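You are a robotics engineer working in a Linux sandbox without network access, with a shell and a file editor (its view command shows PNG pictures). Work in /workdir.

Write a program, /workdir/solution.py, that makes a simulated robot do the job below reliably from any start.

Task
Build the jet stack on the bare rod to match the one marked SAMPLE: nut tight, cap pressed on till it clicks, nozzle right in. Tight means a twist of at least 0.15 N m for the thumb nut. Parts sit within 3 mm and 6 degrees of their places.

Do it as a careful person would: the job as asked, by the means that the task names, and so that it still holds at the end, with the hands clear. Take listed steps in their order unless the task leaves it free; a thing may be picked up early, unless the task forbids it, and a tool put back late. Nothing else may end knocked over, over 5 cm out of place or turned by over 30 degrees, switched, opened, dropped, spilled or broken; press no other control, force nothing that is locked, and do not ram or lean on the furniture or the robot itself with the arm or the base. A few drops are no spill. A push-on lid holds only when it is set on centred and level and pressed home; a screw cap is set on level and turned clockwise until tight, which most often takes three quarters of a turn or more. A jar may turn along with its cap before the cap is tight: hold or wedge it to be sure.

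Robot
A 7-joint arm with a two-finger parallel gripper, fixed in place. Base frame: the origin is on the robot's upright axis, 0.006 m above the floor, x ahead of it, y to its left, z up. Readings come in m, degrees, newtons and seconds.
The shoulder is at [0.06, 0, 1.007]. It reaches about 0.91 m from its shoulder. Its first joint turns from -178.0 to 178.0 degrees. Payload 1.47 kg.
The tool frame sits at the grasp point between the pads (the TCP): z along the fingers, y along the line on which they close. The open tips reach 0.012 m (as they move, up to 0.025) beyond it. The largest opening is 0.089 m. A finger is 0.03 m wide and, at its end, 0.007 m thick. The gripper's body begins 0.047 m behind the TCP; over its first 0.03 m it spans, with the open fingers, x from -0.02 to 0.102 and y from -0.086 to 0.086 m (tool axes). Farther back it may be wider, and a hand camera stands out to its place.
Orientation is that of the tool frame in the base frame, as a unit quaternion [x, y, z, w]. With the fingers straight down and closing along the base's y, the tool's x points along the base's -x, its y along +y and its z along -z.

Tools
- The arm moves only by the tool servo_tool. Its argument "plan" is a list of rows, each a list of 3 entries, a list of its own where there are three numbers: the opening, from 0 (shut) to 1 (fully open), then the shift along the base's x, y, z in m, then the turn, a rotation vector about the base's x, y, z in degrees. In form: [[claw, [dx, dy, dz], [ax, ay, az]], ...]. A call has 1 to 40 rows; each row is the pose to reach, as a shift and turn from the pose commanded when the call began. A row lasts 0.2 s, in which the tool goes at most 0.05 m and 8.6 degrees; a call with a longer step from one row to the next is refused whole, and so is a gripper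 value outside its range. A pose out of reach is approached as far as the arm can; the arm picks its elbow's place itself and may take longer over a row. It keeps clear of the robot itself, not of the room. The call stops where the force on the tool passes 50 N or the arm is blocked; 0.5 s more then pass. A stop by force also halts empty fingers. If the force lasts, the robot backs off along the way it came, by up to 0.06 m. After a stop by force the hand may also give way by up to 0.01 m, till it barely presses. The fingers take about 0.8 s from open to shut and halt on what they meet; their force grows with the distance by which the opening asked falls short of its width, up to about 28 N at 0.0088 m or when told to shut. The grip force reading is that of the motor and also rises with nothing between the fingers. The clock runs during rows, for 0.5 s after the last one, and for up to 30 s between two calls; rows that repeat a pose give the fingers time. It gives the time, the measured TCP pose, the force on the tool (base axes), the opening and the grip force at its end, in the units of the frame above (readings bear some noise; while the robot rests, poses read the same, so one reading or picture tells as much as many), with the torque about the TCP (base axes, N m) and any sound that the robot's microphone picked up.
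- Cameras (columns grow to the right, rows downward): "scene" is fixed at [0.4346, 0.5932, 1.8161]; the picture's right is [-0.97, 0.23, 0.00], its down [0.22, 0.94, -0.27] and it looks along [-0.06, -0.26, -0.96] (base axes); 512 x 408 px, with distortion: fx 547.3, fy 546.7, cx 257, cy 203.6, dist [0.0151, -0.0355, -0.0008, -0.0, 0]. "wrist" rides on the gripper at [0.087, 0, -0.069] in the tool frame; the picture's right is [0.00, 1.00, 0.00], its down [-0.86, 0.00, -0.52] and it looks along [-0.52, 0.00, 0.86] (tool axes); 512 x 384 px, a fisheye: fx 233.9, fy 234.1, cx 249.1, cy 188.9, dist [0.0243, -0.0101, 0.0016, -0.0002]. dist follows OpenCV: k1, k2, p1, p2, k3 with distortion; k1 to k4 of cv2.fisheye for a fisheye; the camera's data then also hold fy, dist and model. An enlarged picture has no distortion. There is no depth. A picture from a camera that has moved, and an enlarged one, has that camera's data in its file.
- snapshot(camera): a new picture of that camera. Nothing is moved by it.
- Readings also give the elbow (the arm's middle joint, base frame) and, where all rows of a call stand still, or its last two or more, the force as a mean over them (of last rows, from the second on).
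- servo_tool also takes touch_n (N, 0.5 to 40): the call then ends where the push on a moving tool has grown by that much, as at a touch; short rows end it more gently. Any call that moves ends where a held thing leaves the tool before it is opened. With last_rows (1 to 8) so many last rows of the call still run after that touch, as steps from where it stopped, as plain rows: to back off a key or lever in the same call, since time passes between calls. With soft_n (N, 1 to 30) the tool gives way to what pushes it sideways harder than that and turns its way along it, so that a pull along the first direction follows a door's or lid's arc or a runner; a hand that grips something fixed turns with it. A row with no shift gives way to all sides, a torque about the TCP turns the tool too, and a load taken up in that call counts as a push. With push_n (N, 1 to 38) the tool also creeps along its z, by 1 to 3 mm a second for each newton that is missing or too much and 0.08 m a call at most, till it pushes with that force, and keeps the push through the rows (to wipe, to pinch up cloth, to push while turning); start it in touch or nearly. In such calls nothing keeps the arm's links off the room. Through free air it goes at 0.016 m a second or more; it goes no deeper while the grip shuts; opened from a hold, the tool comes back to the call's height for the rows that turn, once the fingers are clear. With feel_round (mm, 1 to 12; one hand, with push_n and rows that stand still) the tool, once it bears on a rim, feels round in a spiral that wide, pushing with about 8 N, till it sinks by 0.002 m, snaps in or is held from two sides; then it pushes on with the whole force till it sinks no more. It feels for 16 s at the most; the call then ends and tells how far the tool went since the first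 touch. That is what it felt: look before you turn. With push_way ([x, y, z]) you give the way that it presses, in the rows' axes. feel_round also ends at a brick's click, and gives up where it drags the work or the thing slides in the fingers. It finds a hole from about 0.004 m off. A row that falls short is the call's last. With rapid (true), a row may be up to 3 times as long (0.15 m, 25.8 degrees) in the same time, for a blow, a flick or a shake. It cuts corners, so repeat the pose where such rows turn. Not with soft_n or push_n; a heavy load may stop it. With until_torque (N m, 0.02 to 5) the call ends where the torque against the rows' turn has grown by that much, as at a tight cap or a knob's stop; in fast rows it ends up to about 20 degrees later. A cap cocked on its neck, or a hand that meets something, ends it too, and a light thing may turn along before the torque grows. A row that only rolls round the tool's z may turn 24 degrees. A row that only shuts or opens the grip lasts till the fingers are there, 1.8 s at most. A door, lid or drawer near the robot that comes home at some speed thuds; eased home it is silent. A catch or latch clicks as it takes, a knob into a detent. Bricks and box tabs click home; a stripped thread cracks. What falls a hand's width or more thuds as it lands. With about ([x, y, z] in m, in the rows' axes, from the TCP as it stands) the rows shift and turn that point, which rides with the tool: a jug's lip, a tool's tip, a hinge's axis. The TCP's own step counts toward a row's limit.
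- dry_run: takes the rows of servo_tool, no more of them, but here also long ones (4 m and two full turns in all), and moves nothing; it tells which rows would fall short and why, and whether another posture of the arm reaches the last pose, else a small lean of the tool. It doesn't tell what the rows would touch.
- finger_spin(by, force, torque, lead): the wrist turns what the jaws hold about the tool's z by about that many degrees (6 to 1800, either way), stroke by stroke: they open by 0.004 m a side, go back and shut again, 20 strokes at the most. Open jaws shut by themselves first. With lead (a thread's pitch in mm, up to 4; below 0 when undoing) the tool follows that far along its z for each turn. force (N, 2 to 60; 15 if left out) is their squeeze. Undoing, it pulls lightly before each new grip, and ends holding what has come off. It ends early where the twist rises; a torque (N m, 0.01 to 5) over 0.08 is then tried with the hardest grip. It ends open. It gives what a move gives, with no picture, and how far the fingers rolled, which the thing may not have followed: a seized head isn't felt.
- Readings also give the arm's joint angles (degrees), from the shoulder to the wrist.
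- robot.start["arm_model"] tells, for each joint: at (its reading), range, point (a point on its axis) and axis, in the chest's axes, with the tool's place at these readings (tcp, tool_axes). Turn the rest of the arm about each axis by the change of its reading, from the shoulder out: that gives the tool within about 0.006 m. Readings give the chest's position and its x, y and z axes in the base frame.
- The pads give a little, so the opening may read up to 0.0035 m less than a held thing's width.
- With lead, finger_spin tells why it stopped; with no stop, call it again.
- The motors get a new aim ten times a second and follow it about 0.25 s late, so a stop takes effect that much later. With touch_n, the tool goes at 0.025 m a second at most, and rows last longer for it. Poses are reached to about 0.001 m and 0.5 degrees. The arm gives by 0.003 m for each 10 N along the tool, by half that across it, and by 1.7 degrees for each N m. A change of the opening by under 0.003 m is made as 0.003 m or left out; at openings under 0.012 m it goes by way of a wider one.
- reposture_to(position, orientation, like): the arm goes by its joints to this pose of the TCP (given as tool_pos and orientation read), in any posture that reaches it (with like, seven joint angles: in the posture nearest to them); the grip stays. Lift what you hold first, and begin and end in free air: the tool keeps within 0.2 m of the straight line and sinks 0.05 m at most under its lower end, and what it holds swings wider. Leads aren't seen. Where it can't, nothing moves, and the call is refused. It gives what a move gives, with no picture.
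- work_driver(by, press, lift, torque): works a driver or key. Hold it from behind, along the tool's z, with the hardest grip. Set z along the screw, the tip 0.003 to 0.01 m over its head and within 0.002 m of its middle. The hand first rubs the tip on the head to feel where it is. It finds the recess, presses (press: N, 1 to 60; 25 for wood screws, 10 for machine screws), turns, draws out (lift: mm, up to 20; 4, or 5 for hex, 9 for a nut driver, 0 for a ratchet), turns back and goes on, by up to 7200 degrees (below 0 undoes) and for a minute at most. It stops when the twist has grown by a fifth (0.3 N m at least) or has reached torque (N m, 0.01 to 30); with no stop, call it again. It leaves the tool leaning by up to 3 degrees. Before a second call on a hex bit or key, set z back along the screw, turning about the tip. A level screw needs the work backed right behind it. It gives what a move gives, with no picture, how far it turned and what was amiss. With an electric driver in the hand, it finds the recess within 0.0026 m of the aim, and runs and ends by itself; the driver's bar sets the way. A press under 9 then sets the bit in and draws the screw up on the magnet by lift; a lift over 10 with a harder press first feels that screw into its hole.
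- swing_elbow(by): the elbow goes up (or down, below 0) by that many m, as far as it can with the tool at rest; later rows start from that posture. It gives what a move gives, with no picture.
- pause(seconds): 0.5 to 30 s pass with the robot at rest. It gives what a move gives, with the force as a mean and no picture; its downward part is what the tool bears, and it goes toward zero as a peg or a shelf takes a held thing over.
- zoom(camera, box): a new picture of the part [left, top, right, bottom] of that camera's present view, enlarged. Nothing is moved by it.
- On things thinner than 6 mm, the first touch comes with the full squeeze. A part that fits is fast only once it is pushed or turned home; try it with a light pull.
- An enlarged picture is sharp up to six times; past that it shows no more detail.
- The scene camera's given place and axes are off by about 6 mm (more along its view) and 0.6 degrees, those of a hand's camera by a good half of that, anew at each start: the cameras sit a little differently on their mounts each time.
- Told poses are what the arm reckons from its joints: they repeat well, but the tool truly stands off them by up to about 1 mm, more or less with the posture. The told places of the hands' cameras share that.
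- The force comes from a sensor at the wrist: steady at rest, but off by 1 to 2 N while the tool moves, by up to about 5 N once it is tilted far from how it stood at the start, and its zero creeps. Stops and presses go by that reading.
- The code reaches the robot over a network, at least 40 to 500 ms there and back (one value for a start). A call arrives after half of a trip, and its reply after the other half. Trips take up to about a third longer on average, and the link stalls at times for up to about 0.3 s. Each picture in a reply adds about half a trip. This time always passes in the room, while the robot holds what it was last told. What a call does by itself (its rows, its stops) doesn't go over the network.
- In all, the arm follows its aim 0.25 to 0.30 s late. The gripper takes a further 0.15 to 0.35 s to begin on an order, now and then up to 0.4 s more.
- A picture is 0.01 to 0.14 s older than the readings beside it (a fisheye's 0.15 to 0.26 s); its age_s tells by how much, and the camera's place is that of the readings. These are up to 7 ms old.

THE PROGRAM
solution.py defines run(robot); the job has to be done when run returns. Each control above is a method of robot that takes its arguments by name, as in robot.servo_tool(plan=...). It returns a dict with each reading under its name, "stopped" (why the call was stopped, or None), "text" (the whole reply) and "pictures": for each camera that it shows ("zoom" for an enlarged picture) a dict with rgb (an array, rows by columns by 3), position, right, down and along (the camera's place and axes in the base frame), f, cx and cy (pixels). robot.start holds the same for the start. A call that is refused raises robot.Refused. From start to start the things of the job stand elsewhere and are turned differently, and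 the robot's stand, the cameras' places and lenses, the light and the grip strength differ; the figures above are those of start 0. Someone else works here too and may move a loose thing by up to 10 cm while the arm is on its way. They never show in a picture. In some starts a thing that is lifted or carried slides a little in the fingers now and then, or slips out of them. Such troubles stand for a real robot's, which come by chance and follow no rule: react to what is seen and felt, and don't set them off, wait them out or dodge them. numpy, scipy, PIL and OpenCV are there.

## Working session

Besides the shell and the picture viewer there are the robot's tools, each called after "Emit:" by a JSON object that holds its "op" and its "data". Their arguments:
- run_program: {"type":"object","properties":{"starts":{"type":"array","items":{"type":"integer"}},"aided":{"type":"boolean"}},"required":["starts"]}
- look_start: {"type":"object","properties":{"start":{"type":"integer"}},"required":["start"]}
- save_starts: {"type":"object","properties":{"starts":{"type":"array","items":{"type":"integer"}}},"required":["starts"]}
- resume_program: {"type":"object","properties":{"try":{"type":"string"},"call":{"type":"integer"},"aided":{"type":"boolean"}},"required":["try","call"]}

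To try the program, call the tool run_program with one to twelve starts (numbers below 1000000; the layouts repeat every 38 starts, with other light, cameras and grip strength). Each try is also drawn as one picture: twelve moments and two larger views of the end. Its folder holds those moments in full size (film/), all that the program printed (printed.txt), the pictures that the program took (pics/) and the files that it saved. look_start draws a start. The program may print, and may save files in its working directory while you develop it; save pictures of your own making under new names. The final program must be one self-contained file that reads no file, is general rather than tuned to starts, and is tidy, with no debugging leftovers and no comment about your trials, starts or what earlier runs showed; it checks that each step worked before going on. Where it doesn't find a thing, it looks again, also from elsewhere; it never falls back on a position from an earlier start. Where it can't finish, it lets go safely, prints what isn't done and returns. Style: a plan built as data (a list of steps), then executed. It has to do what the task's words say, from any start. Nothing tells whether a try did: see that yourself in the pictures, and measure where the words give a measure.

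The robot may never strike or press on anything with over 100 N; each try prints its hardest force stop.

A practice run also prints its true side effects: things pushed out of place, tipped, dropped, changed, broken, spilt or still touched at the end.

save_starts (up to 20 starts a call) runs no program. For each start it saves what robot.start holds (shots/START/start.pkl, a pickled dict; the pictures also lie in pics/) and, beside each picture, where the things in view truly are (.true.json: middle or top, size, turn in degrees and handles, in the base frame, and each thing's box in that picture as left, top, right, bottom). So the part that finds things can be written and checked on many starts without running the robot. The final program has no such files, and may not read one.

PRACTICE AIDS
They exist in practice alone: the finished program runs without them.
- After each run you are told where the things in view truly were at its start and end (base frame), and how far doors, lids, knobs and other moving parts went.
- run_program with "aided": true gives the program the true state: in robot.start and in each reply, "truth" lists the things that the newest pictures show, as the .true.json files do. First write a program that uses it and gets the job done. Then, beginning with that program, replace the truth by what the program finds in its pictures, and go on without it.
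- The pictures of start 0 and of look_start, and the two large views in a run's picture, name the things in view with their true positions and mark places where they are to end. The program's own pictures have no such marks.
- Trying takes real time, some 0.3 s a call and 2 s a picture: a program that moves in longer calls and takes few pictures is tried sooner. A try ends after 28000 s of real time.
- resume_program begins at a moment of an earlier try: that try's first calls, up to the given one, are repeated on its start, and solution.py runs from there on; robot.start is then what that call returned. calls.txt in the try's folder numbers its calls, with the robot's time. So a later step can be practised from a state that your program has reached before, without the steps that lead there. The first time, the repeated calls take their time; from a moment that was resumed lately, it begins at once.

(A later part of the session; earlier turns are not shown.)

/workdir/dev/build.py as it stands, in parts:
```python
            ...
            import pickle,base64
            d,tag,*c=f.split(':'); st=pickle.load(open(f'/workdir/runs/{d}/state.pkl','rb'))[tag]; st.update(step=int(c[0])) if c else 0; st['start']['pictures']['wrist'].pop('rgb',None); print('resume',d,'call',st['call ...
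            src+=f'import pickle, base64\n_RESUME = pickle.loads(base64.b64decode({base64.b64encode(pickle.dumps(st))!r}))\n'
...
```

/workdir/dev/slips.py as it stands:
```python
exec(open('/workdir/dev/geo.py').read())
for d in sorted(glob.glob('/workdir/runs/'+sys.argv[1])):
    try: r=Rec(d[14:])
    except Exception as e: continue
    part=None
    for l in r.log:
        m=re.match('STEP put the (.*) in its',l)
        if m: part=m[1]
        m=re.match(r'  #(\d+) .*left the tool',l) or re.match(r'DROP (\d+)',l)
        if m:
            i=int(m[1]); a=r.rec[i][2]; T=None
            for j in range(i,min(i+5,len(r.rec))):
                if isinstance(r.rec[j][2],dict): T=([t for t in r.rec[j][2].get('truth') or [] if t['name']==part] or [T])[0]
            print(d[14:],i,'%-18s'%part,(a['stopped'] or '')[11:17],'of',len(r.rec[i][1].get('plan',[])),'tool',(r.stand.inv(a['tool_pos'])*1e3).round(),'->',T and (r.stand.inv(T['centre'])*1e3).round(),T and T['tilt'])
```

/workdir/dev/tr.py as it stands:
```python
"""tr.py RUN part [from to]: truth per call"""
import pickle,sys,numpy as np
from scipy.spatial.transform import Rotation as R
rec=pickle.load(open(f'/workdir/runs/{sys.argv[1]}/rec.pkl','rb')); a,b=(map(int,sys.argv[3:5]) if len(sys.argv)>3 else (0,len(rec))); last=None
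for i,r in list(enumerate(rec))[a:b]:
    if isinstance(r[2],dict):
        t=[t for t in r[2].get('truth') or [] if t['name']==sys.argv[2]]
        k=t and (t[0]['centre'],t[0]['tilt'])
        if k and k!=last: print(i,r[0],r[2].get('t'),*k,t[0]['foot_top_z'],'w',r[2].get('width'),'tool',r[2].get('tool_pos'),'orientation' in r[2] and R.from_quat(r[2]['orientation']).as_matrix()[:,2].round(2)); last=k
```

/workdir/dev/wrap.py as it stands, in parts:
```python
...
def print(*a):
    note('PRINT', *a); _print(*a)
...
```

Emit:
{"op": "run_program", "data": {"starts": [62,63,64,65,66,67,68,69,70,71,72,73]}}

```text
start 62: the program ran to its end; ended at 918 s after 419 calls; force stops 1, the hardest at 50 N; side effects: none; picture: runs/034_start62/film.png
truly, at the start (base frame, m): splash ring middle [0.265, 0.562, 0.746], turned -42.0 degrees; widest chimney middle [0.194, 0.51, 0.757], turned -50.0 degrees; widest skirt middle [0.63, -0.036, 0.751], turned -145.0 degrees; wide chimney middle [0.337, 0.196, 0.755], turned -119.0 degrees; wide skirt middle [0.386, 0.051, 0.751], turned 62.0 degrees; narrow chimney middle [0.177, 0.396, 0.754], turned -175.0 degrees; narrow skirt middle [0.689, 0.043, 0.751], turned 88.0 degrees; narrowest chimney middle [0.375, 0.358, 0.753], turned 164.0 degrees; narrowest skirt middle [0.257, 0.259, 0.748], turned 85.0 degrees; ejector nozzle middle [0.559, 0.066, 0.749], turned -22.0 degrees; thumb nut middle [0.486, -0.054, 0.748], turned -114.0 degrees; cold cap middle [0.472, 0.042, 0.748], turned -155.0 degrees
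truly, at the end (base frame, m): splash ring middle [0.451, 0.221, 0.776], turned -86.0 degrees; widest chimney middle [0.451, 0.221, 0.787], turned -107.0 degrees; widest skirt middle [0.451, 0.221, 0.804], turned -120.0 degrees; wide chimney middle [0.451, 0.221, 0.822], turned -108.0 degrees; wide skirt middle [0.451, 0.221, 0.837], turned 131.0 degrees; narrow chimney middle [0.451, 0.221, 0.854], turned 165.0 degrees; narrow skirt middle [0.451, 0.222, 0.868], turned 118.0 degrees; narrowest chimney middle [0.451, 0.222, 0.884], turned 148.0 degrees; narrowest skirt middle [0.451, 0.221, 0.894], turned 102.0 degrees; ejector nozzle middle [0.483, 0.175, 0.758], turned 35.0 degrees; cold cap middle [0.451, 0.221, 0.924], turned -135.0 degrees
The stack is built: nut tight, cap clicked on, nozzle right in.

start 63: the program ran to its end; ended at 930 s after 427 calls; force stops 0; side effects: none; picture: runs/034_start63/film.png
truly, at the start (base frame, m): splash ring middle [0.331, 0.372, 0.754], turned -172.0 degrees; widest chimney middle [0.569, 0.349, 0.765], turned -48.0 degrees; widest skirt middle [0.705, 0.098, 0.759], turned 153.0 degrees; wide chimney middle [0.608, 0.0, 0.763], turned 153.0 degrees; wide skirt middle [0.246, 0.423, 0.759], turned -110.0 degrees; narrow chimney middle [0.401, 0.252, 0.762], turned -147.0 degrees; narrow skirt middle [0.502, 0.15, 0.759], turned -150.0 degrees; narrowest chimney middle [0.731, -0.053, 0.761], turned -170.0 degrees; narrowest skirt middle [0.31, 0.245, 0.756], turned -3.0 degrees; ejector nozzle middle [0.679, 0.219, 0.757], turned -79.0 degrees; thumb nut middle [0.795, -0.09, 0.755], turned -171.0 degrees; cold cap middle [0.628, 0.068, 0.756], turned -6.0 degrees
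truly, at the end (base frame, m): splash ring middle [0.516, 0.26, 0.784], turned -160.0 degrees; widest chimney middle [0.517, 0.26, 0.794], turned 142.0 degrees; widest skirt middle [0.517, 0.26, 0.811], turned 159.0 degrees; wide chimney middle [0.517, 0.26, 0.829], turned -170.0 degrees; wide skirt middle [0.517, 0.26, 0.844], turned -123.0 degrees; narrow chimney middle [0.517, 0.26, 0.861], turned -130.0 degrees; narrow skirt middle [0.517, 0.26, 0.875], turned -139.0 degrees; narrowest chimney middle [0.518, 0.259, 0.891], turned -142.0 degrees; narrowest skirt middle [0.517, 0.26, 0.901], turned -47.0 degrees; ejector nozzle middle [0.554, 0.218, 0.766], turned 160.0 degrees; cold cap middle [0.517, 0.26, 0.932], turned 16.0 degrees
Could not put the narrowest chimney in its place: it slipped out of the fingers
Could not put the thumb nut in its place: it slipped out of the fingers
The stack is built: nut tight, cap clicked on, nozzle right in.

start 64: the program ran to its end; ended at 837 s after 433 calls; force stops 0; side effects: none; picture: runs/034_start64/film.png
truly, at the start (base frame, m): splash ring middle [0.155, 0.699, 0.741], turned -26.0 degrees; widest chimney middle [0.142, 0.505, 0.752], turned 103.0 degrees; widest skirt middle [0.659, 0.364, 0.746], turned -126.0 degrees; wide chimney middle [0.494, 0.249, 0.75], turned -166.0 degrees; wide skirt middle [0.254, 0.549, 0.746], turned 77.0 degrees; narrow chimney middle [0.218, 0.383, 0.749], turned 80.0 degrees; narrow skirt middle [0.381, 0.371, 0.746], turned 148.0 degrees; narrowest chimney middle [0.636, 0.248, 0.748], turned -157.0 degrees; narrowest skirt middle [0.338, 0.416, 0.743], turned 9.0 degrees; ejector nozzle middle [0.576, 0.525, 0.744], turned -61.0 degrees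; thumb nut middle [0.434, 0.288, 0.743], turned 142.0 degrees; cold cap middle [0.753, 0.346, 0.743], turned 172.0 degrees
truly, at the end (base frame, m): splash ring middle [0.383, 0.516, 0.771], turned 85.0 degrees; widest chimney middle [0.383, 0.515, 0.782], turned 99.0 degrees; widest skirt middle [0.384, 0.515, 0.799], turned -105.0 degrees; wide chimney middle [0.384, 0.515, 0.817], turned -126.0 degrees; wide skirt middle [0.384, 0.515, 0.832], turned 77.0 degrees; narrow chimney middle [0.384, 0.515, 0.849], turned 96.0 degrees; narrow skirt middle [0.384, 0.515, 0.863], turned 120.0 degrees; narrowest chimney middle [0.384, 0.515, 0.879], turned -126.0 degrees; narrowest skirt middle [0.384, 0.515, 0.889], turned 20.0 degrees; ejector nozzle middle [0.43, 0.483, 0.753], turned 139.0 degrees; cold cap middle [0.383, 0.515, 0.919], turned -141.0 degrees
Could not put the widest chimney in its place: the widest chimney is not where it was
Could not put the ejector nozzle in its place: it slipped out of the fingers
Could not put the ejector nozzle in its place: it slipped out of the fingers
The stack is built: nut tight, cap clicked on, nozzle right in.

start 65: the program ran to its end; ended at 936 s after 427 calls; force stops 0; side effects: none; picture: runs/034_start65/film.png
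truly, at the start (base frame, m): splash ring middle [0.057, 0.452, 0.75], turned -23.0 degrees; widest chimney middle [-0.051, 0.44, 0.761], turned -1.0 degrees; widest skirt middle [0.175, 0.62, 0.755], turned -100.0 degrees; wide chimney middle [0.492, 0.567, 0.759], turned 125.0 degrees; wide skirt middle [-0.179, 0.55, 0.755], turned 41.0 degrees; narrow chimney middle [0.276, 0.438, 0.758], turned -148.0 degrees; narrow skirt middle [0.309, 0.599, 0.755], turned -47.0 degrees; narrowest chimney middle [0.386, 0.563, 0.757], turned -109.0 degrees; narrowest skirt middle [-0.103, 0.369, 0.752], turned 60.0 degrees; ejector nozzle middle [0.287, 0.693, 0.753], turned 38.0 degrees; thumb nut middle [0.451, 0.408, 0.752], turned 57.0 degrees; cold cap middle [0.382, 0.442, 0.752], turned -169.0 degrees
truly, at the end (base frame, m): splash ring middle [0.187, 0.521, 0.78], turned 12.0 degrees; widest chimney middle [0.187, 0.52, 0.791], turned -50.0 degrees; widest skirt middle [0.187, 0.52, 0.808], turned -64.0 degrees; wide chimney middle [0.188, 0.521, 0.826], turned 179.0 degrees; wide skirt middle [0.187, 0.52, 0.841], turned -3.0 degrees; narrow chimney middle [0.188, 0.52, 0.858], turned -138.0 degrees; narrow skirt middle [0.187, 0.52, 0.872], turned -42.0 degrees; narrowest chimney middle [0.188, 0.521, 0.888], turned -90.0 degrees; narrowest skirt middle [0.187, 0.521, 0.898], turned 26.0 degrees; ejector nozzle middle [0.243, 0.53, 0.763], turned -163.0 degrees; cold cap middle [0.187, 0.52, 0.928], turned -149.0 degrees
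Could not put the splash ring in its place: the splash ring is not in the fingers
The stack is built: nut tight, cap clicked on, nozzle right in.

start 66: the program ran to its end; ended at 804 s after 383 calls; force stops 0; side effects: none; picture: runs/034_start66/film.png
truly, at the start (base frame, m): splash ring middle [0.275, 0.588, 0.751], turned 146.0 degrees; widest chimney middle [0.222, 0.476, 0.762], turned 29.0 degrees; widest skirt middle [0.759, 0.258, 0.756], turned -29.0 degrees; wide chimney middle [0.615, 0.241, 0.76], turned 158.0 degrees; wide skirt middle [0.38, 0.685, 0.756], turned -174.0 degrees; narrow chimney middle [0.339, 0.364, 0.759], turned 156.0 degrees; narrow skirt middle [0.435, 0.305, 0.756], turned -122.0 degrees; narrowest chimney middle [0.393, 0.243, 0.758], turned 11.0 degrees; narrowest skirt middle [0.583, 0.486, 0.753], turned -121.0 degrees; ejector nozzle middle [0.704, 0.362, 0.754], turned -42.0 degrees; thumb nut middle [0.656, 0.106, 0.752], turned 24.0 degrees; cold cap middle [0.743, 0.158, 0.753], turned 94.0 degrees
truly, at the end (base frame, m): splash ring middle [0.478, 0.407, 0.781], turned 111.0 degrees; widest chimney middle [0.478, 0.407, 0.792], turned 25.0 degrees; widest skirt middle [0.478, 0.406, 0.809], turned -28.0 degrees; wide chimney middle [0.478, 0.407, 0.827], turned -172.0 degrees; wide skirt middle [0.478, 0.407, 0.842], turned 118.0 degrees; narrow chimney middle [0.478, 0.407, 0.859], turned 167.0 degrees; narrow skirt middle [0.478, 0.407, 0.873], turned -117.0 degrees; narrowest chimney middle [0.478, 0.406, 0.889], turned 18.0 degrees; narrowest skirt middle [0.477, 0.406, 0.899], turned -94.0 degrees; ejector nozzle middle [0.518, 0.367, 0.763], turned 127.0 degrees; cold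 cap middle [0.477, 0.406, 0.929], turned 143.0 degrees
The stack is built: nut tight, cap clicked on, nozzle right in.

start 67: the program ran to its end; ended at 869 s after 379 calls; force stops 0; side effects: none; picture: runs/034_start67/film.png
truly, at the start (base frame, m): splash ring middle [0.389, 0.41, 0.752], turned 161.0 degrees; widest chimney middle [0.453, 0.214, 0.763], turned -132.0 degrees; widest skirt middle [0.712, 0.127, 0.757], turned -29.0 degrees; wide chimney middle [0.77, 0.209, 0.761], turned -60.0 degrees; wide skirt middle [0.361, 0.303, 0.757], turned -99.0 degrees; narrow chimney middle [0.249, 0.422, 0.76], turned -155.0 degrees; narrow skirt middle [0.525, 0.124, 0.757], turned -35.0 degrees; narrowest chimney middle [0.591, 0.036, 0.759], turned -60.0 degrees; narrowest skirt middle [0.265, 0.314, 0.754], turned 67.0 degrees; ejector nozzle middle [0.558, 0.184, 0.755], turned -77.0 degrees; thumb nut middle [0.831, -0.075, 0.754], turned 122.0 degrees; cold cap middle [0.769, -0.029, 0.754], turned -16.0 degrees
truly, at the end (base frame, m): splash ring middle [0.531, 0.294, 0.782], turned -176.0 degrees; widest chimney middle [0.531, 0.294, 0.793], turned -129.0 degrees; widest skirt middle [0.531, 0.294, 0.81], turned 10.0 degrees; wide chimney middle [0.531, 0.294, 0.828], turned -21.0 degrees; wide skirt middle [0.531, 0.293, 0.843], turned -136.0 degrees; narrow chimney middle [0.532, 0.294, 0.86], turned 152.0 degrees; narrow skirt middle [0.531, 0.293, 0.874], turned -15.0 degrees; narrowest chimney middle [0.531, 0.293, 0.89], turned -33.0 degrees; narrowest skirt middle [0.531, 0.293, 0.9], turned 41.0 degrees; ejector nozzle middle [0.57, 0.252, 0.764], turned 173.0 degrees; cold cap middle [0.531, 0.293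, 0.93], turned 37.0 degrees
Could not put the wide chimney in its place: the wide chimney is not where it was
The stack is built: nut tight, cap clicked on, nozzle right in.

start 68: the program ran to its end; ended at 1689 s after 575 calls; force stops 0; side effects: none; picture: runs/034_start68/film.png
truly, at the start (base frame, m): splash ring middle [0.206, 0.401, 0.755], turned -24.0 degrees; widest chimney middle [0.563, 0.317, 0.766], turned 59.0 degrees; widest skirt middle [0.35, 0.21, 0.76], turned -37.0 degrees; wide chimney middle [0.389, 0.066, 0.764], turned -165.0 degrees; wide skirt middle [0.285, 0.3, 0.76], turned 145.0 degrees; narrow chimney middle [0.456, 0.093, 0.763], turned 5.0 degrees; narrow skirt middle [0.412, 0.387, 0.76], turned 7.0 degrees; narrowest chimney middle [0.537, -0.101, 0.762], turned 150.0 degrees; narrowest skirt middle [0.522, 0.393, 0.757], turned 6.0 degrees; ejector nozzle middle [0.577, 0.23, 0.758], turned -38.0 degrees; thumb nut middle [0.654, -0.043, 0.756], turned 28.0 degrees; cold cap middle [0.583, 0.047, 0.757], turned 99.0 degrees
truly, at the end (base frame, m): splash ring middle [0.448, 0.28, 0.785], turned -67.0 degrees; widest chimney middle [0.447, 0.281, 0.796], turned 72.0 degrees; widest skirt middle [0.448, 0.281, 0.813], turned -64.0 degrees; wide chimney middle [0.448, 0.281, 0.831], turned 157.0 degrees; wide skirt middle [0.448, 0.281, 0.846], turned 62.0 degrees; narrow chimney middle [0.448, 0.281, 0.863], turned 12.0 degrees; narrow skirt middle [0.448, 0.281, 0.876], turned -16.0 degrees; narrowest chimney middle [0.448, 0.281, 0.892], turned -163.0 degrees; narrowest skirt middle [0.447, 0.281, 0.902], turned -1.0 degrees; ejector nozzle middle [0.482, 0.225, 0.763], turned -176.0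 degrees; thumb nut middle [0.447, 0.281, 0.916], turned 17.0 degrees; cold cap middle [0.447, 0.281, 0.933], turned 126.0 degrees
Could not put the thumb nut in its place: it slipped out of the fingers
Could not put the ejector nozzle in its place: the ejector nozzle is not on its seat
Could not put the ejector nozzle in its place: it slipped out of the fingers
Could not put the ejector nozzle in its place: the ejector nozzle is not to be seen
Not done: put the ejector nozzle in its place; push the ejector nozzle right in; take the hand clear

start 69: the program ran to its end; ended at 709 s after 350 calls; force stops 0; side effects: none; picture: runs/034_start69/film.png
truly, at the start (base frame, m): splash ring middle [0.314, 0.359, 0.739], turned 69.0 degrees; widest chimney middle [0.625, 0.24, 0.75], turned -58.0 degrees; widest skirt middle [0.529, -0.021, 0.744], turned 99.0 degrees; wide chimney middle [0.497, 0.092, 0.748], turned -131.0 degrees; wide skirt middle [0.409, 0.136, 0.744], turned -150.0 degrees; narrow chimney middle [0.396, 0.382, 0.747], turned -146.0 degrees; narrow skirt middle [0.672, 0.147, 0.744], turned -40.0 degrees; narrowest chimney middle [0.812, -0.012, 0.746], turned 82.0 degrees; narrowest skirt middle [0.453, 0.297, 0.741], turned 178.0 degrees; ejector nozzle middle [0.578, 0.063, 0.742], turned -43.0 degrees; thumb nut middle [0.692, -0.05, 0.741], turned 110.0 degrees; cold cap middle [0.792, -0.169, 0.741], turned 42.0 degrees
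truly, at the end (base frame, m): splash ring middle [0.554, 0.183, 0.769], turned 20.0 degrees; widest chimney middle [0.554, 0.183, 0.78], turned -43.0 degrees; widest skirt middle [0.554, 0.183, 0.797], turned 101.0 degrees; wide chimney middle [0.554, 0.183, 0.815], turned -131.0 degrees; wide skirt middle [0.554, 0.183, 0.83], turned -168.0 degrees; narrow chimney middle [0.554, 0.182, 0.847], turned 174.0 degrees; narrow skirt middle [0.554, 0.183, 0.861], turned -30.0 degrees; narrowest chimney middle [0.554, 0.182, 0.877], turned 129.0 degrees; narrowest skirt middle [0.554, 0.183, 0.887], turned 164.0 degrees; ejector nozzle middle [0.588, 0.137, 0.751], turned 161.0 degrees; cold cap middle [0.554, 0.183, 0.917], turned 92.0 degrees
Could not put the ejector nozzle in its place: the ejector nozzle is not in the fingers
The stack is built: nut tight, cap clicked on, nozzle right in.

start 70: the program ran to its end; ended at 849 s after 394 calls; force stops 0; side effects: none; picture: runs/034_start70/film.png
truly, at the start (base frame, m): splash ring middle [0.428, 0.345, 0.745], turned 150.0 degrees; widest chimney middle [0.465, 0.449, 0.756], turned 24.0 degrees; widest skirt middle [0.846, 0.154, 0.75], turned 23.0 degrees; wide chimney middle [0.86, 0.058, 0.754], turned 33.0 degrees; wide skirt middle [0.285, 0.446, 0.75], turned -74.0 degrees; narrow chimney middle [0.527, 0.079, 0.753], turned 87.0 degrees; narrow skirt middle [0.659, -0.004, 0.75], turned 126.0 degrees; narrowest chimney middle [0.539, 0.184, 0.752], turned -65.0 degrees; narrowest skirt middle [0.665, 0.376, 0.747], turned 86.0 degrees; ejector nozzle middle [0.722, 0.188, 0.748], turned -17.0 degrees; thumb nut middle [0.716, -0.069, 0.747], turned -37.0 degrees; cold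 cap middle [0.577, 0.135, 0.747], turned -100.0 degrees
truly, at the end (base frame, m): splash ring middle [0.57, 0.307, 0.775], turned 152.0 degrees; widest chimney middle [0.569, 0.307, 0.786], turned -19.0 degrees; widest skirt middle [0.569, 0.307, 0.803], turned 81.0 degrees; wide chimney middle [0.57, 0.307, 0.821], turned 95.0 degrees; wide skirt middle [0.569, 0.307, 0.836], turned -117.0 degrees; narrow chimney middle [0.569, 0.307, 0.853], turned 104.0 degrees; narrow skirt middle [0.569, 0.307, 0.867], turned 163.0 degrees; narrowest chimney middle [0.569, 0.307, 0.883], turned -48.0 degrees; narrowest skirt middle [0.569, 0.307, 0.893], turned 103.0 degrees; ejector nozzle middle [0.607, 0.265, 0.757], turned 153.0 degrees; cold cap middle [0.569, 0.307, 0.923], turned -73.0 degrees
Could not put the widest chimney in its place: the widest chimney is not where it was
The stack is built: nut tight, cap clicked on, nozzle right in.

start 71: the program ran to its end; ended at 1065 s after 499 calls; force stops 0; side effects: none; picture: runs/034_start71/film.png
truly, at the start (base frame, m): splash ring middle [0.007, 0.77, 0.743], turned 114.0 degrees; widest chimney middle [0.111, 0.687, 0.754], turned -137.0 degrees; widest skirt middle [0.178, 0.448, 0.748], turned 173.0 degrees; wide chimney middle [0.408, 0.56, 0.752], turned -118.0 degrees; wide skirt middle [0.255, 0.59, 0.748], turned 43.0 degrees; narrow chimney middle [0.265, 0.336, 0.751], turned -4.0 degrees; narrow skirt middle [0.601, 0.276, 0.748], turned -125.0 degrees; narrowest chimney middle [0.129, 0.511, 0.75], turned -150.0 degrees; narrowest skirt middle [0.053, 0.564, 0.745], turned 126.0 degrees; ejector nozzle middle [0.338, 0.399, 0.746], turned -70.0 degrees; thumb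 nut middle [0.476, 0.065, 0.745], turned 96.0 degrees; cold cap middle [0.369, 0.224, 0.745], turned 33.0 degrees
truly, at the end (base frame, m): splash ring middle [0.28, 0.488, 0.773], turned 23.0 degrees; widest chimney middle [0.28, 0.488, 0.784], turned 179.0 degrees; widest skirt middle [0.28, 0.487, 0.801], turned -172.0 degrees; wide chimney middle [0.28, 0.488, 0.819], turned -118.0 degrees; wide skirt middle [0.28, 0.488, 0.834], turned 25.0 degrees; narrow chimney middle [0.28, 0.487, 0.851], turned 22.0 degrees; narrow skirt middle [0.28, 0.487, 0.865], turned -74.0 degrees; narrowest chimney middle [0.28, 0.488, 0.881], turned -170.0 degrees; narrowest skirt middle [0.28, 0.488, 0.891], turned 26.0 degrees; ejector nozzle middle [0.313, 0.441, 0.756], turned 140.0 degrees; cold cap middle [0.28, 0.487, 0.921], turned 58.0 degrees
Could not put the narrowest skirt in its place: it slipped out of the fingers
Could not put the narrowest skirt in its place: the arm fell short
Could not put the narrowest skirt in its place: the narrowest skirt is not where it was
The stack is built: nut tight, cap clicked on, nozzle right in.

start 72: the program ran to its end; ended at 751 s after 361 calls; force stops 0; side effects: none; picture: runs/034_start72/film.png
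truly, at the start (base frame, m): splash ring middle [0.265, 0.4, 0.744], turned 21.0 degrees; widest chimney middle [0.184, 0.532, 0.755], turned 82.0 degrees; widest skirt middle [0.511, 0.189, 0.749], turned -45.0 degrees; wide chimney middle [0.582, 0.235, 0.753], turned -122.0 degrees; wide skirt middle [0.344, 0.283, 0.749], turned 168.0 degrees; narrow chimney middle [0.391, 0.163, 0.752], turned -15.0 degrees; narrow skirt middle [0.601, 0.029, 0.749], turned 85.0 degrees; narrowest chimney middle [0.456, 0.149, 0.751], turned 140.0 degrees; narrowest skirt middle [0.427, 0.101, 0.746], turned 24.0 degrees; ejector nozzle middle [0.594, 0.156, 0.747], turned -15.0 degrees; thumb nut middle [0.81, 0.025, 0.746], turned -136.0 degrees; cold cap middle [0.699, 0.132, 0.746], turned -16.0 degrees
truly, at the end (base frame, m): splash ring middle [0.472, 0.313, 0.774], turned 8.0 degrees; widest chimney middle [0.471, 0.313, 0.785], turned 43.0 degrees; widest skirt middle [0.472, 0.313, 0.802], turned 28.0 degrees; wide chimney middle [0.472, 0.313, 0.82], turned -95.0 degrees; wide skirt middle [0.472, 0.313, 0.835], turned -171.0 degrees; narrow chimney middle [0.472, 0.313, 0.852], turned 26.0 degrees; narrow skirt middle [0.472, 0.313, 0.866], turned 132.0 degrees; narrowest chimney middle [0.472, 0.313, 0.882], turned 161.0 degrees; narrowest skirt middle [0.471, 0.313, 0.892], turned 50.0 degrees; ejector nozzle middle [0.509, 0.271, 0.756], turned 100.0 degrees; cold cap middle [0.471, 0.313, 0.922], turned 6.0 degrees
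The stack is built: nut tight, cap clicked on, nozzle right in.

start 73: the program ran to its end; ended at 1116 s after 538 calls; force stops 0; side effects: none; picture: runs/034_start73/film.png
truly, at the start (base frame, m): splash ring middle [0.402, 0.258, 0.752], turned -54.0 degrees; widest chimney middle [0.381, 0.578, 0.763], turned -118.0 degrees; widest skirt middle [0.6, 0.153, 0.757], turned 112.0 degrees; wide chimney middle [0.644, 0.076, 0.761], turned 31.0 degrees; wide skirt middle [0.318, 0.378, 0.757], turned 71.0 degrees; narrow chimney middle [0.449, 0.175, 0.76], turned -120.0 degrees; narrow skirt middle [0.728, 0.195, 0.757], turned -27.0 degrees; narrowest chimney middle [0.527, 0.087, 0.759], turned 119.0 degrees; narrowest skirt middle [0.441, 0.474, 0.754], turned -114.0 degrees; ejector nozzle middle [0.721, 0.072, 0.755], turned -42.0 degrees; thumb nut middle [0.631, -0.136, 0.753], turned 108.0 degrees; cold cap middle [0.699, -0.036, 0.754], turned 124.0 degrees
truly, at the end (base frame, m): splash ring middle [0.57, 0.251, 0.782], turned -34.0 degrees; widest chimney middle [0.571, 0.251, 0.793], turned -168.0 degrees; widest skirt middle [0.571, 0.252, 0.81], turned 127.0 degrees; wide chimney middle [0.571, 0.252, 0.828], turned 61.0 degrees; wide skirt middle [0.571, 0.252, 0.843], turned 30.0 degrees; narrow chimney middle [0.571, 0.252, 0.86], turned -136.0 degrees; narrow skirt middle [0.571, 0.252, 0.874], turned -7.0 degrees; narrowest chimney middle [0.571, 0.251, 0.89], turned 137.0 degrees; narrowest skirt middle [0.571, 0.252, 0.9], turned -149.0 degrees; ejector nozzle middle [0.602, 0.205, 0.764], turned 35.0 degrees; cold cap middle [0.57, 0.252, 0.93], turned 162.0 degrees
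Could not put the wide skirt in its place: the wide skirt is not in the fingers
Could not put the ejector nozzle in its place: it slipped out of the fingers
The stack is built: nut tight, cap clicked on, nozzle right in.
```

```bash
cd /workdir && head -c 600 runs/034_start62/calls.txt; echo; grep -n -i "50 N\|passed\|force on the tool [^c]" runs/034_start62/calls.txt | cut -c1-300; tail -n 75 runs/034_start62/calls.txt | grep -n "push\|spin" | cut -c1-250
```

```text
1 0.1 s snapshot
2 0.6 s zoom
3 1.9 s zoom
4 5.7 s reposture_to
5 6.9 s servo_tool
6 8.1 s pause
7 8.3 s zoom
8 11.3 s servo_tool
9 12.5 s pause
10 12.8 s zoom
11 15.1 s servo_tool
12 16.4 s pause
13 16.6 s zoom
14 22.3 s servo_tool
15 26.5 s servo_tool
16 27.7 s pause
17 27.9 s zoom
18 30.9 s servo_tool
19 32.1 s pause
20 32.4 s zoom
21 35.3 s servo_tool
22 36.5 s pause
23 36.8 s zoom
24 40.6 s servo_tool
25 41.9 s pause
26 42.1 s snapshot
27 42.7 s zoom
28 44.9 s zoom
29 47.3 s zoom
30 49.6 s zoom
31 51.9 s zoom
32 54.3 s zoom
33 56.7 s zoom
34 61.4 s servo_tool
35 62.6 s pause
36 62.8 s sna
```

```bash
cd /workdir && cat > dev/pics.py <<'E'
"""pics.py RUN from to : sheet of the pictures taken in those calls of a run without log"""
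import sys,glob,cv2,numpy as np,os
d='/workdir/runs/'+sys.argv[1]
C=[l.split() for l in open(d+'/calls.txt')]; P=[c for c in C if c[3] in('zoom','snapshot')]
F=sorted(f for f in glob.glob(d+'/pics/*.png') if not os.path.basename(f).startswith('000'))
print(len(P),len(F))
ims=[]
for c,f in zip(P,F):
    if int(sys.argv[2])<=int(c[0])<=int(sys.argv[3]):
        im=cv2.resize(cv2.imread(f),(320,320),interpolation=cv2.INTER_AREA)[::-1,::-1].copy(); cv2.putText(im,c[0]+' '+os.path.basename(f)[:3],(4,20),0,.6,(0,255,255),2); ims.append(im)
ims+=[ims[0]*0]*(-len(ims)%4); cv2.imwrite('/workdir/view/a.png',np.vstack([np.hstack(ims[i:i+4]) for i in range(0,len(ims),4)]))
E
awk '$1>355 && $1<450 {printf "%s:%s:%s ", $1,$2,substr($4,1,4)}' runs/034_start68/calls.txt; echo; awk '$1>335 {printf "%s:%s:%s ", $1,$2,substr($4,1,4)}' runs/034_start62/calls.txt; python dev/build.py
```

```text
356:807.7:zoom 357:809.0:serv 358:812.5:serv 359:814.1:serv 360:815.8:serv 361:817.1:paus 362:818.6:serv 363:819.7:serv 364:821.0:paus 365:823.6:serv 366:824.8:paus 367:825.1:zoom 368:827.8:serv 369:829.1:paus 370:829.3:zoom 371:832.5:serv 372:833.8:paus 373:834.0:snap 374:834.7:zoom 375:847.9:zoom 376:862.7:serv 377:863.9:paus 378:864.2:snap 379:864.9:zoom 380:880.8:serv 381:882.0:paus 382:882.3:snap 383:882.9:zoom 384:900.4:serv 385:905.4:serv 386:907.7:serv 387:909.0:paus 388:909.2:snap 389:909.8:zoom 390:922.0:zoom 391:935.0:repo 392:936.1:serv 393:937.4:paus 394:937.6:snap 395:938.2:zoom 396:951.0:serv 397:952.3:paus 398:952.5:snap 399:953.2:zoom 400:967.5:serv 401:968.8:paus 402:969.0:snap 403:975.2:serv 404:980.2:serv 405:982.0:serv 406:983.2:paus 407:983.5:snap 408:984.1:zoom 409:998.5:repo 410:1004.5:serv 411:1009.5:serv 412:1010.7:paus 413:1011.0:snap 414:1011.5:zoom 415:1026.2:repo 416:1028.7:serv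 417:1030.0:paus 418:1030.2:snap 419:1034.7:serv 420:1036.0:paus 421:1036.2:snap 422:1036.9:zoom 423:1046.9:serv 424:1048.2:paus 425:1048.4:snap 426:1049.1:zoom 427:1063.8:serv 428:1065.1:paus 429:1065.3:snap 430:1072.3:repo 431:1073.4:serv 432:1074.7:paus 433:1075.0:snap 434:1075.6:zoom 435:1092.8:serv 436:1098.0:serv 437:1100.3:serv 438:1101.6:paus 439:1101.9:snap 440:1102.4:zoom 441:1119.5:repo 442:1121.5:serv 443:1122.8:paus 444:1123.0:snap 445:1126.7:serv 446:1127.9:paus 447:1128.2:snap 448:1128.9:zoom 449:1142.8:serv 
336:775.8:serv 337:777.1:serv 338:778.9:serv 339:780.1:paus 340:780.3:zoom 341:782.6:serv 342:783.6:serv 343:787.4:serv 344:788.8:serv 345:790.4:serv 346:793.8:serv 347:795.0:paus 348:795.2:snap 349:795.9:zoom 350:800.5:serv 351:801.7:paus 352:802.0:zoom 353:803.2:serv 354:806.6:serv 355:808.7:serv 356:810.5:serv 357:811.7:paus 358:811.9:zoom 359:814.4:serv 360:815.4:serv 361:819.1:serv 362:820.5:serv 363:822.1:serv 364:825.5:serv 365:826.7:paus 366:826.9:snap 367:827.5:zoom 368:832.1:serv 369:833.4:paus 370:833.6:zoom 371:834.8:serv 372:838.2:serv 373:840.4:serv 374:842.3:serv 375:843.5:paus 376:843.7:zoom 377:845.6:serv 378:846.5:serv 379:850.3:serv 380:851.7:serv 381:853.3:serv 382:856.7:serv 383:858.0:paus 384:858.2:snap 385:858.8:zoom 386:863.5:serv 387:864.8:paus 388:865.0:zoom 389:866.2:serv 390:869.6:serv 391:871.2:serv 392:872.9:serv 393:874.2:paus 394:874.4:zoom 395:877.4:serv 396:879.9:serv 397:881.1:paus 398:881.4:zoom 399:882.6:zoom 400:884.3:serv 401:888.9:serv 402:889.9:serv 403:891.3:serv 404:893.2:serv 405:894.4:paus 406:894.7:zoom 407:896.8:serv 408:899.1:serv 409:900.1:serv 410:904.0:serv 411:906.2:serv 412:908.2:serv 413:909.7:serv 414:911.0:paus 415:911.2:zoom 416:914.0:serv 417:915.2:paus 418:915.5:zoom 419:918.1:serv 1897 lines
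```

```bash
cd /workdir && awk '$1>322 && $1<358 {printf "%s:%s:%s ", $1,$2,substr($4,1,4)}' runs/034_start68/calls.txt; python dev/pics.py 034_start68 325 379
```

```text
323:756.7:zoom 324:758.0:serv 325:761.3:serv 326:762.7:serv 327:764.3:serv 328:765.5:paus 329:765.8:zoom 330:768.1:serv 331:770.7:serv 332:771.9:paus 333:772.2:zoom 334:773.4:zoom 335:775.2:serv 336:779.5:serv 337:780.5:serv 338:781.9:serv 339:783.9:serv 340:785.1:paus 341:785.4:zoom 342:788.8:serv 343:790.0:paus 344:790.3:zoom 345:793.1:serv 346:794.3:paus 347:794.5:zoom 348:797.4:serv 349:798.6:paus 350:798.9:zoom 351:801.6:serv 352:802.8:paus 353:803.1:zoom 354:806.2:serv 355:807.4:paus 356:807.7:zoom 357:809.0:serv 194 194
```

View /workdir/view/a.png

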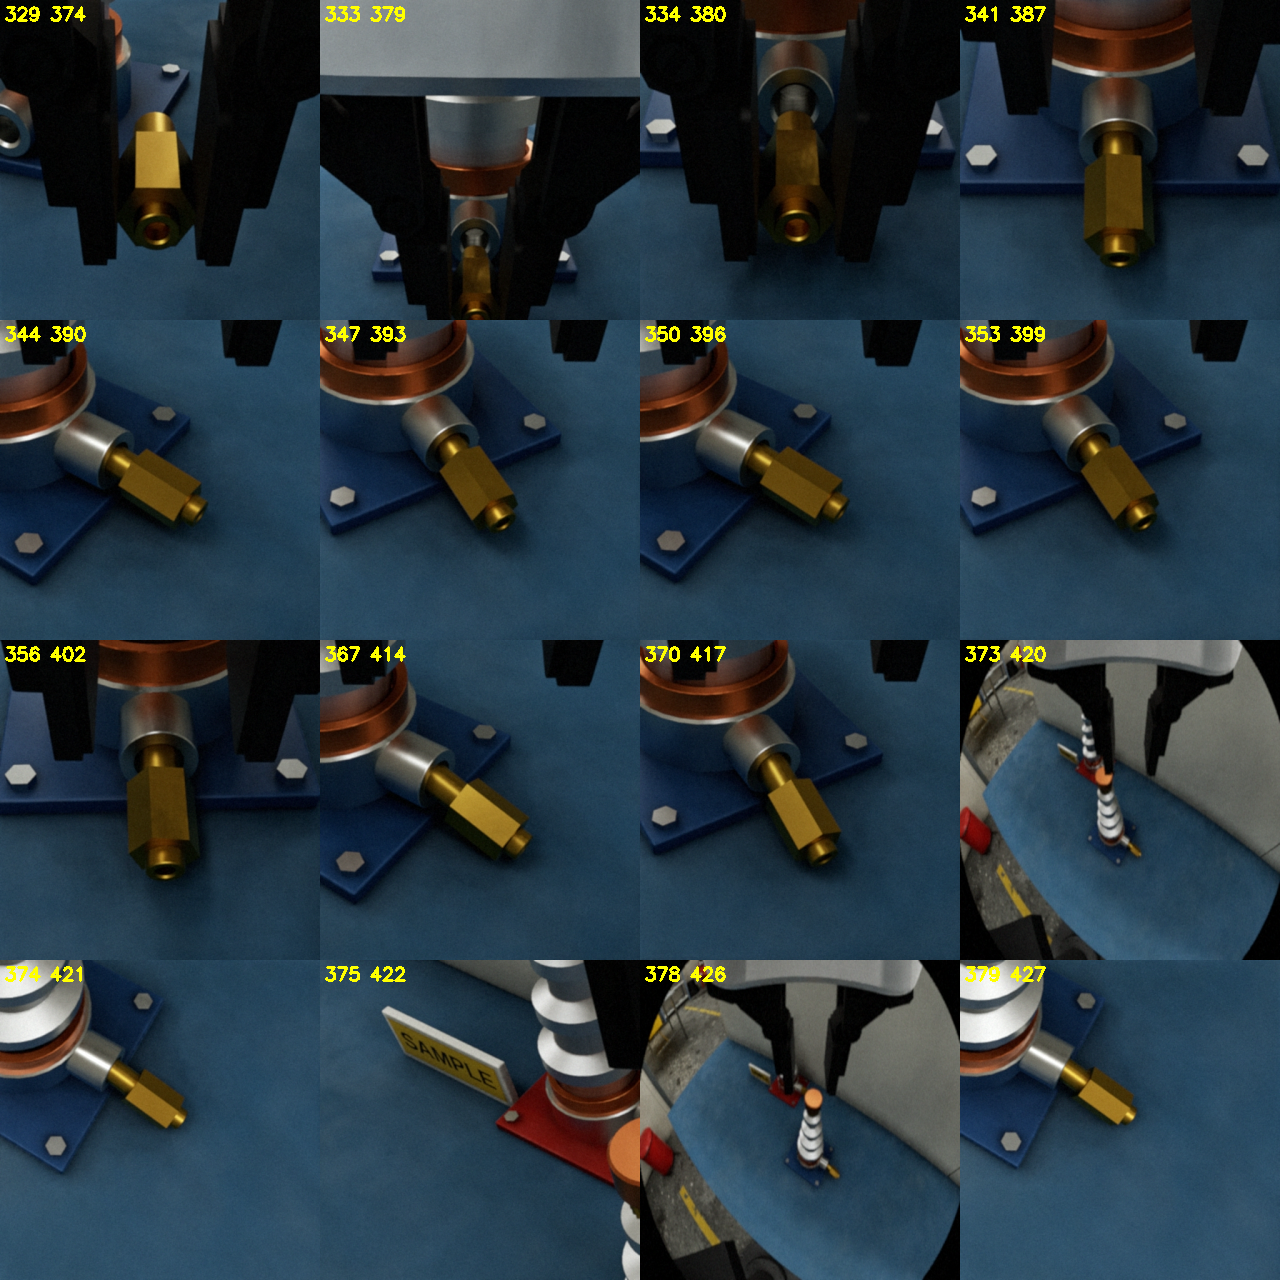

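Emit:
{"op": "run_program", "data": {"starts": [62,68,71], "aided": true}}

```text
start 62: the program ran to its end; ended at 796 s after 293 calls; force stops 0; side effects: js skirt0 on the floor; picture: runs/035_start62/film.png
truly, at the start (base frame, m): splash ring middle [0.265, 0.562, 0.746], turned -42.0 degrees; widest chimney middle [0.194, 0.51, 0.757], turned -50.0 degrees; widest skirt middle [0.63, -0.036, 0.751], turned -145.0 degrees; wide chimney middle [0.337, 0.196, 0.755], turned -119.0 degrees; wide skirt middle [0.386, 0.051, 0.751], turned 62.0 degrees; narrow chimney middle [0.177, 0.396, 0.754], turned -175.0 degrees; narrow skirt middle [0.689, 0.043, 0.751], turned 88.0 degrees; narrowest chimney middle [0.375, 0.358, 0.753], turned 164.0 degrees; narrowest skirt middle [0.257, 0.259, 0.748], turned 85.0 degrees; ejector nozzle middle [0.559, 0.066, 0.749], turned -22.0 degrees; thumb nut middle [0.486, -0.054, 0.748], turned -114.0 degrees; cold cap middle [0.472, 0.042, 0.748], turned -155.0 degrees
truly, at the end (base frame, m): 
Could not put the widest skirt in its place: it slipped out of the fingers
Could not put the widest skirt in its place: the widest skirt is not to be seen
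Not done: put the widest skirt in its place; put the wide chimney in its place; put the wide skirt in its place; put the narrow chimney in its place; put the narrow skirt in its place; put the narrowest chimney in its place; put the narrowest skirt in its place; put the thumb nut in its place; tighten the thumb nut; put the cold cap in its place; press the cold cap on till it clicks; put the ejector nozzle in its place; push the ejector nozzle right in; take the hand clear

start 68: the program ran to its end; ended at 874 s after 384 calls; force stops 0; side effects: none; picture: runs/035_start68/film.png
truly, at the start (base frame, m): splash ring middle [0.206, 0.401, 0.755], turned -24.0 degrees; widest chimney middle [0.563, 0.317, 0.766], turned 59.0 degrees; widest skirt middle [0.35, 0.21, 0.76], turned -37.0 degrees; wide chimney middle [0.389, 0.066, 0.764], turned -165.0 degrees; wide skirt middle [0.285, 0.3, 0.76], turned 145.0 degrees; narrow chimney middle [0.456, 0.093, 0.763], turned 5.0 degrees; narrow skirt middle [0.412, 0.387, 0.76], turned 7.0 degrees; narrowest chimney middle [0.537, -0.101, 0.762], turned 150.0 degrees; narrowest skirt middle [0.522, 0.393, 0.757], turned 6.0 degrees; ejector nozzle middle [0.577, 0.23, 0.758], turned -38.0 degrees; thumb nut middle [0.654, -0.043, 0.756], turned 28.0 degrees; cold cap middle [0.583, 0.047, 0.757], turned 99.0 degrees
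truly, at the end (base frame, m): splash ring middle [0.448, 0.281, 0.785], turned -69.0 degrees; widest chimney middle [0.448, 0.281, 0.796], turned 113.0 degrees; widest skirt middle [0.448, 0.281, 0.813], turned -64.0 degrees; wide chimney middle [0.448, 0.282, 0.831], turned 157.0 degrees; wide skirt middle [0.447, 0.282, 0.846], turned -168.0 degrees; narrow chimney middle [0.447, 0.281, 0.863], turned 48.0 degrees; narrow skirt middle [0.448, 0.281, 0.877], turned -6.0 degrees; narrowest chimney middle [0.448, 0.281, 0.893], turned -162.0 degrees; narrowest skirt middle [0.448, 0.281, 0.902], turned -2.0 degrees; ejector nozzle middle [0.477, 0.233, 0.767], turned 162.0 degrees; cold cap middle [0.447, 0.281, 0.933], turned -149.0 degrees
Could not put the widest chimney in its place: the widest chimney is not where it was
Could not put the cold cap in its place: it slipped out of the fingers
The stack is built: nut tight, cap clicked on, nozzle right in.

start 71: the program ran to its end; ended at 1016 s after 437 calls; force stops 0; side effects: none; picture: runs/035_start71/film.png
truly, at the start (base frame, m): splash ring middle [0.007, 0.77, 0.743], turned 114.0 degrees; widest chimney middle [0.111, 0.687, 0.754], turned -137.0 degrees; widest skirt middle [0.178, 0.448, 0.748], turned 173.0 degrees; wide chimney middle [0.408, 0.56, 0.752], turned -118.0 degrees; wide skirt middle [0.255, 0.59, 0.748], turned 43.0 degrees; narrow chimney middle [0.265, 0.336, 0.751], turned -4.0 degrees; narrow skirt middle [0.601, 0.276, 0.748], turned -125.0 degrees; narrowest chimney middle [0.129, 0.511, 0.75], turned -150.0 degrees; narrowest skirt middle [0.053, 0.564, 0.745], turned 126.0 degrees; ejector nozzle middle [0.338, 0.399, 0.746], turned -70.0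 degrees; thumb nut middle [0.476, 0.065, 0.745], turned 96.0 degrees; cold cap middle [0.369, 0.224, 0.745], turned 33.0 degrees
truly, at the end (base frame, m): splash ring middle [0.28, 0.488, 0.773], turned 24.0 degrees; widest chimney middle [0.28, 0.487, 0.784], turned 180.0 degrees; widest skirt middle [0.28, 0.487, 0.801], turned 177.0 degrees; wide chimney middle [0.28, 0.488, 0.819], turned 146.0 degrees; wide skirt middle [0.28, 0.487, 0.834], turned 25.0 degrees; narrow chimney middle [0.28, 0.487, 0.851], turned 22.0 degrees; narrow skirt middle [0.28, 0.487, 0.865], turned -71.0 degrees; narrowest chimney middle [0.28, 0.487, 0.881], turned -169.0 degrees; narrowest skirt middle [0.28, 0.488, 0.891], turned 101.0 degrees; ejector nozzle middle [0.313, 0.441, 0.756], turned 119.0 degrees; cold cap middle [0.28, 0.487, 0.921], turned 56.0 degrees
Could not put the wide chimney in its place: it slipped out of the fingers
The stack is built: nut tight, cap clicked on, nozzle right in.
```

```bash
cd /workdir && W=170 dev/lg 035_start62 'STEP put the widest skirt' | sed -n 4,13p; python dev/tr.py 035_start62 'widest skirt' | tail -8; echo; OMP_NUM_THREADS=1 python dev/slips.py '029*' | awk '{$1=substr($1,10); print}' | grep -n "skirt\|None" | cut -c1-120; echo; grep -h "^offer ejector\|^seated ejector" runs/03[2-5]*/log.txt | grep -v "nozzle 0.0" | awk '{printf "%s | ", $0; if ($1=="seated") print ""}' | sed 's/ejector nozzle//g; s/\[0. 0. 0.\]//' | cut -c1-150
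```

```text
begin get at the widest skirt 2.9652 0.0125 39.0
pick widest skirt 0.8262 [ 1.04 1.04 -0.24] lean 0.0
 #93 {rows: 1, d: [0.5, -0.0, 0.0]} t 178.4 p [628.2 -31. 817.8] F [-0.3 0.1 -0.3] w 67.2 0.1 
 #94 {touch_n: 3.0, rows: 13, d: [0.0, 0.0, -48.0]} t 181.8 p [628.4 -31.7 770.2] F [-0.5 0.2 0.4] w 67.2 0.0 
 #95 {rows: 1, d: [0.0, 0.0, 0.0]} t 183.8 p [628.4 -31.7 770.4] F [-0.5 0.3 0.3] w 58.8 27.7 
 #96 {rows: 5, d: [0.0, 0.0, 48.0]} t 185.6 p [627.9 -31.4 818. ] F [-0.1 0.1 -1. ] w 58.8 27.6 
held widest skirt 0.8384 shift [0.75 0.26 0.66] turn [-0.05 -0.35 0.02] w 58.8
 #99 {rows: 14, d: [-180.8, 254.7, 152.2]} t 190.8 p [447.4 223.5 970.5] F [-0.4 0.5 -0.1] w 47.9 0.0 {heard: thud} STOP stopped in row 14: the held thing left the tool
PRINT Could not put the widest skirt in its place: it slipped out of the fingers
 #101 {rows: 1, d: [0.0, 0.0, 0.0]} t 193.6 p [447.5 223.4 970.4] F [-0.4 0.2 0.1] w 66.8 0.0 
0 start 0.0 [0.63, -0.036, 0.751] 0 [0.741, 0.761] w 0.0889 tool [0.3884, 0.0482, 1.2105] [-0. -0. -1.]
96 servo_tool 185.6 [0.63, -0.036, 0.799] 0 [0.789, 0.809] w 0.0588 tool [0.6279, -0.0314, 0.818] [ 0.11 -0.62 -0.78]
99 servo_tool 190.8 [0.275, 0.074, 0.788] 11 [0.771, 0.804] w 0.0479 tool [0.4474, 0.2235, 0.9705] [ 0.36 -0.51 -0.78]
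100 pause 192.0 [0.115, -0.234, 0.036] 73 [0.0, 0.072] w 0.0508 tool [0.4475, 0.2234, 0.9704] [ 0.35 -0.51 -0.78]

2:38 217 wide skirt of 4 tool [-170. -10. 141.] -> [-232. -29. 11.] 0
4:38 327 narrow skirt of 4 tool [174. -23. 152.] -> [272. -75. 11.] 0
5:38 400 narrowest skirt of 4 tool [-160. -70. 149.] -> [-240. -95. 8.] 0
9:39 190 wide skirt of 6 tool [-155. -45. 187.] -> [-162. -74. 9.] 180
11:39 344 narrow skirt of 5 tool [ 32. 49. 211.] -> [ 86. 110. 9.] 0
13:39 479 narrowest skirt of 9 tool [-23. -2. 270.] -> [-57. -26. 9.] 144
14:39 620 thumb nut of 6 tool [212. 7. 172.] -> None None
16:40 142 widest skirt of 6 tool [127. 43. 201.] -> [198. 51. 10.] 0
18:40 249 wide skirt of 9 tool [ -3. -38. 271.] -> [-159. -360. -718.] 117
21:41 173 widest skirt of 4 tool [157. -42. 154.] -> [216. -56. 10.] 0
23:41 269 wide skirt of 9 tool [ 2. 0. 229.] -> [ 75. 157. 14.] 158
26:42 173 widest skirt of 9 tool [ 4. -1. 227.] -> [-18. -85. 10.] 0
28:42 300 wide skirt of 7 tool [ 3. -30. 241.] -> [ 17. -108. 10.] 0
32:44 185 wide skirt of 7 tool [-99. -51. 190.] -> [-171. -57. 10.] 0
33:44 237 narrow chimney of 6 tool [ -17. -102. 254.] -> None None
38:45 174 widest skirt of 7 tool [166. 17. 290.] -> [176. 73. 11.] 0
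39:45 235 wide chimney of 7 tool [ 7. -25. 247.] -> None None
40:45 296 wide skirt of 5 tool [-27. -64. 217.] -> [-73. -80. 11.] 0
42:45 419 narrow skirt of 4 tool [ 34. 39. 200.] -> [70. 65. 11.] 0

offer   [ 0.1  -0.3   1.54] | seated  0.6312 [-1.23 -0.31  1.82] 2.9941 | 
offer   [ 0.4  -0.11  0.92] | seated  0.6603 [-0.93  0.02  1.76] 3.0652 | 
offer   [-0.34 -0.05  1.72] | seated  0.6155 [-1.12  0.02  1.29] 3.044 | 
offer   [-0.14 -0.06  1.  ] | seated  0.634 [-0.9  -0.11  1.31] 2.8967 | 
offer   [-0.42  0.19  1.24] | seated  0.6683 [-1.06 -0.24  1.66] 3.277 | 
offer   [-0.36 -0.18  0.97] | seated  0.6789 [-0.56  0.15  1.03] 2.9049 | 
offer   [-0.35 -0.38  0.99] | seated  0.6936 [-0.23 -0.33  1.79] 2.9934 | 
offer   [-0.36 -0.06  1.06] | seated  0.6545 [-0.47  0.14  1.29] 2.7308 | 
offer   [-0.36 -0.19  1.33] | seated  0.6732 [-1.18 -0.18  1.56] 3.0572 | 
offer   [ 0.17 -0.35  1.2 ] | seated  0.6602 [-1.33  0.25  1.96] 3.209 | 
offer   [0.33 0.29 1.12] | seated  0.622 [-0.88 -0.16  2.51] 2.3824 | 
offer   [-0.25  0.44  1.18] | seated  0.6821 [-1.    0.04  1.74] 3.2231 | 
offer   [-0.12  0.41 13.49] | offer  [0. 0. 0.] [0.07 0.3  1.09] | seated  0.6309 [-0.83  0.25  1.7 ] 3.0716 | 
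offer   [-0.63  0.03  1.33] | seated  0.6872 [-1.19  0.29  1.23] 2.9558 | 
offer   [-0.18 -0.13  0.76] | seated  0.6301 [-0.52  0.41  1.4 ] 2.9521 | 
offer   [-0.57  0.38  1.09] | seated  0.6129 [-0.61 -0.11  1.52] 2.4852 | 
offer   [-0.47 -0.15  0.64] | seated  0.6913 [-0.73  0.06  1.54] 3.1063 | 
```

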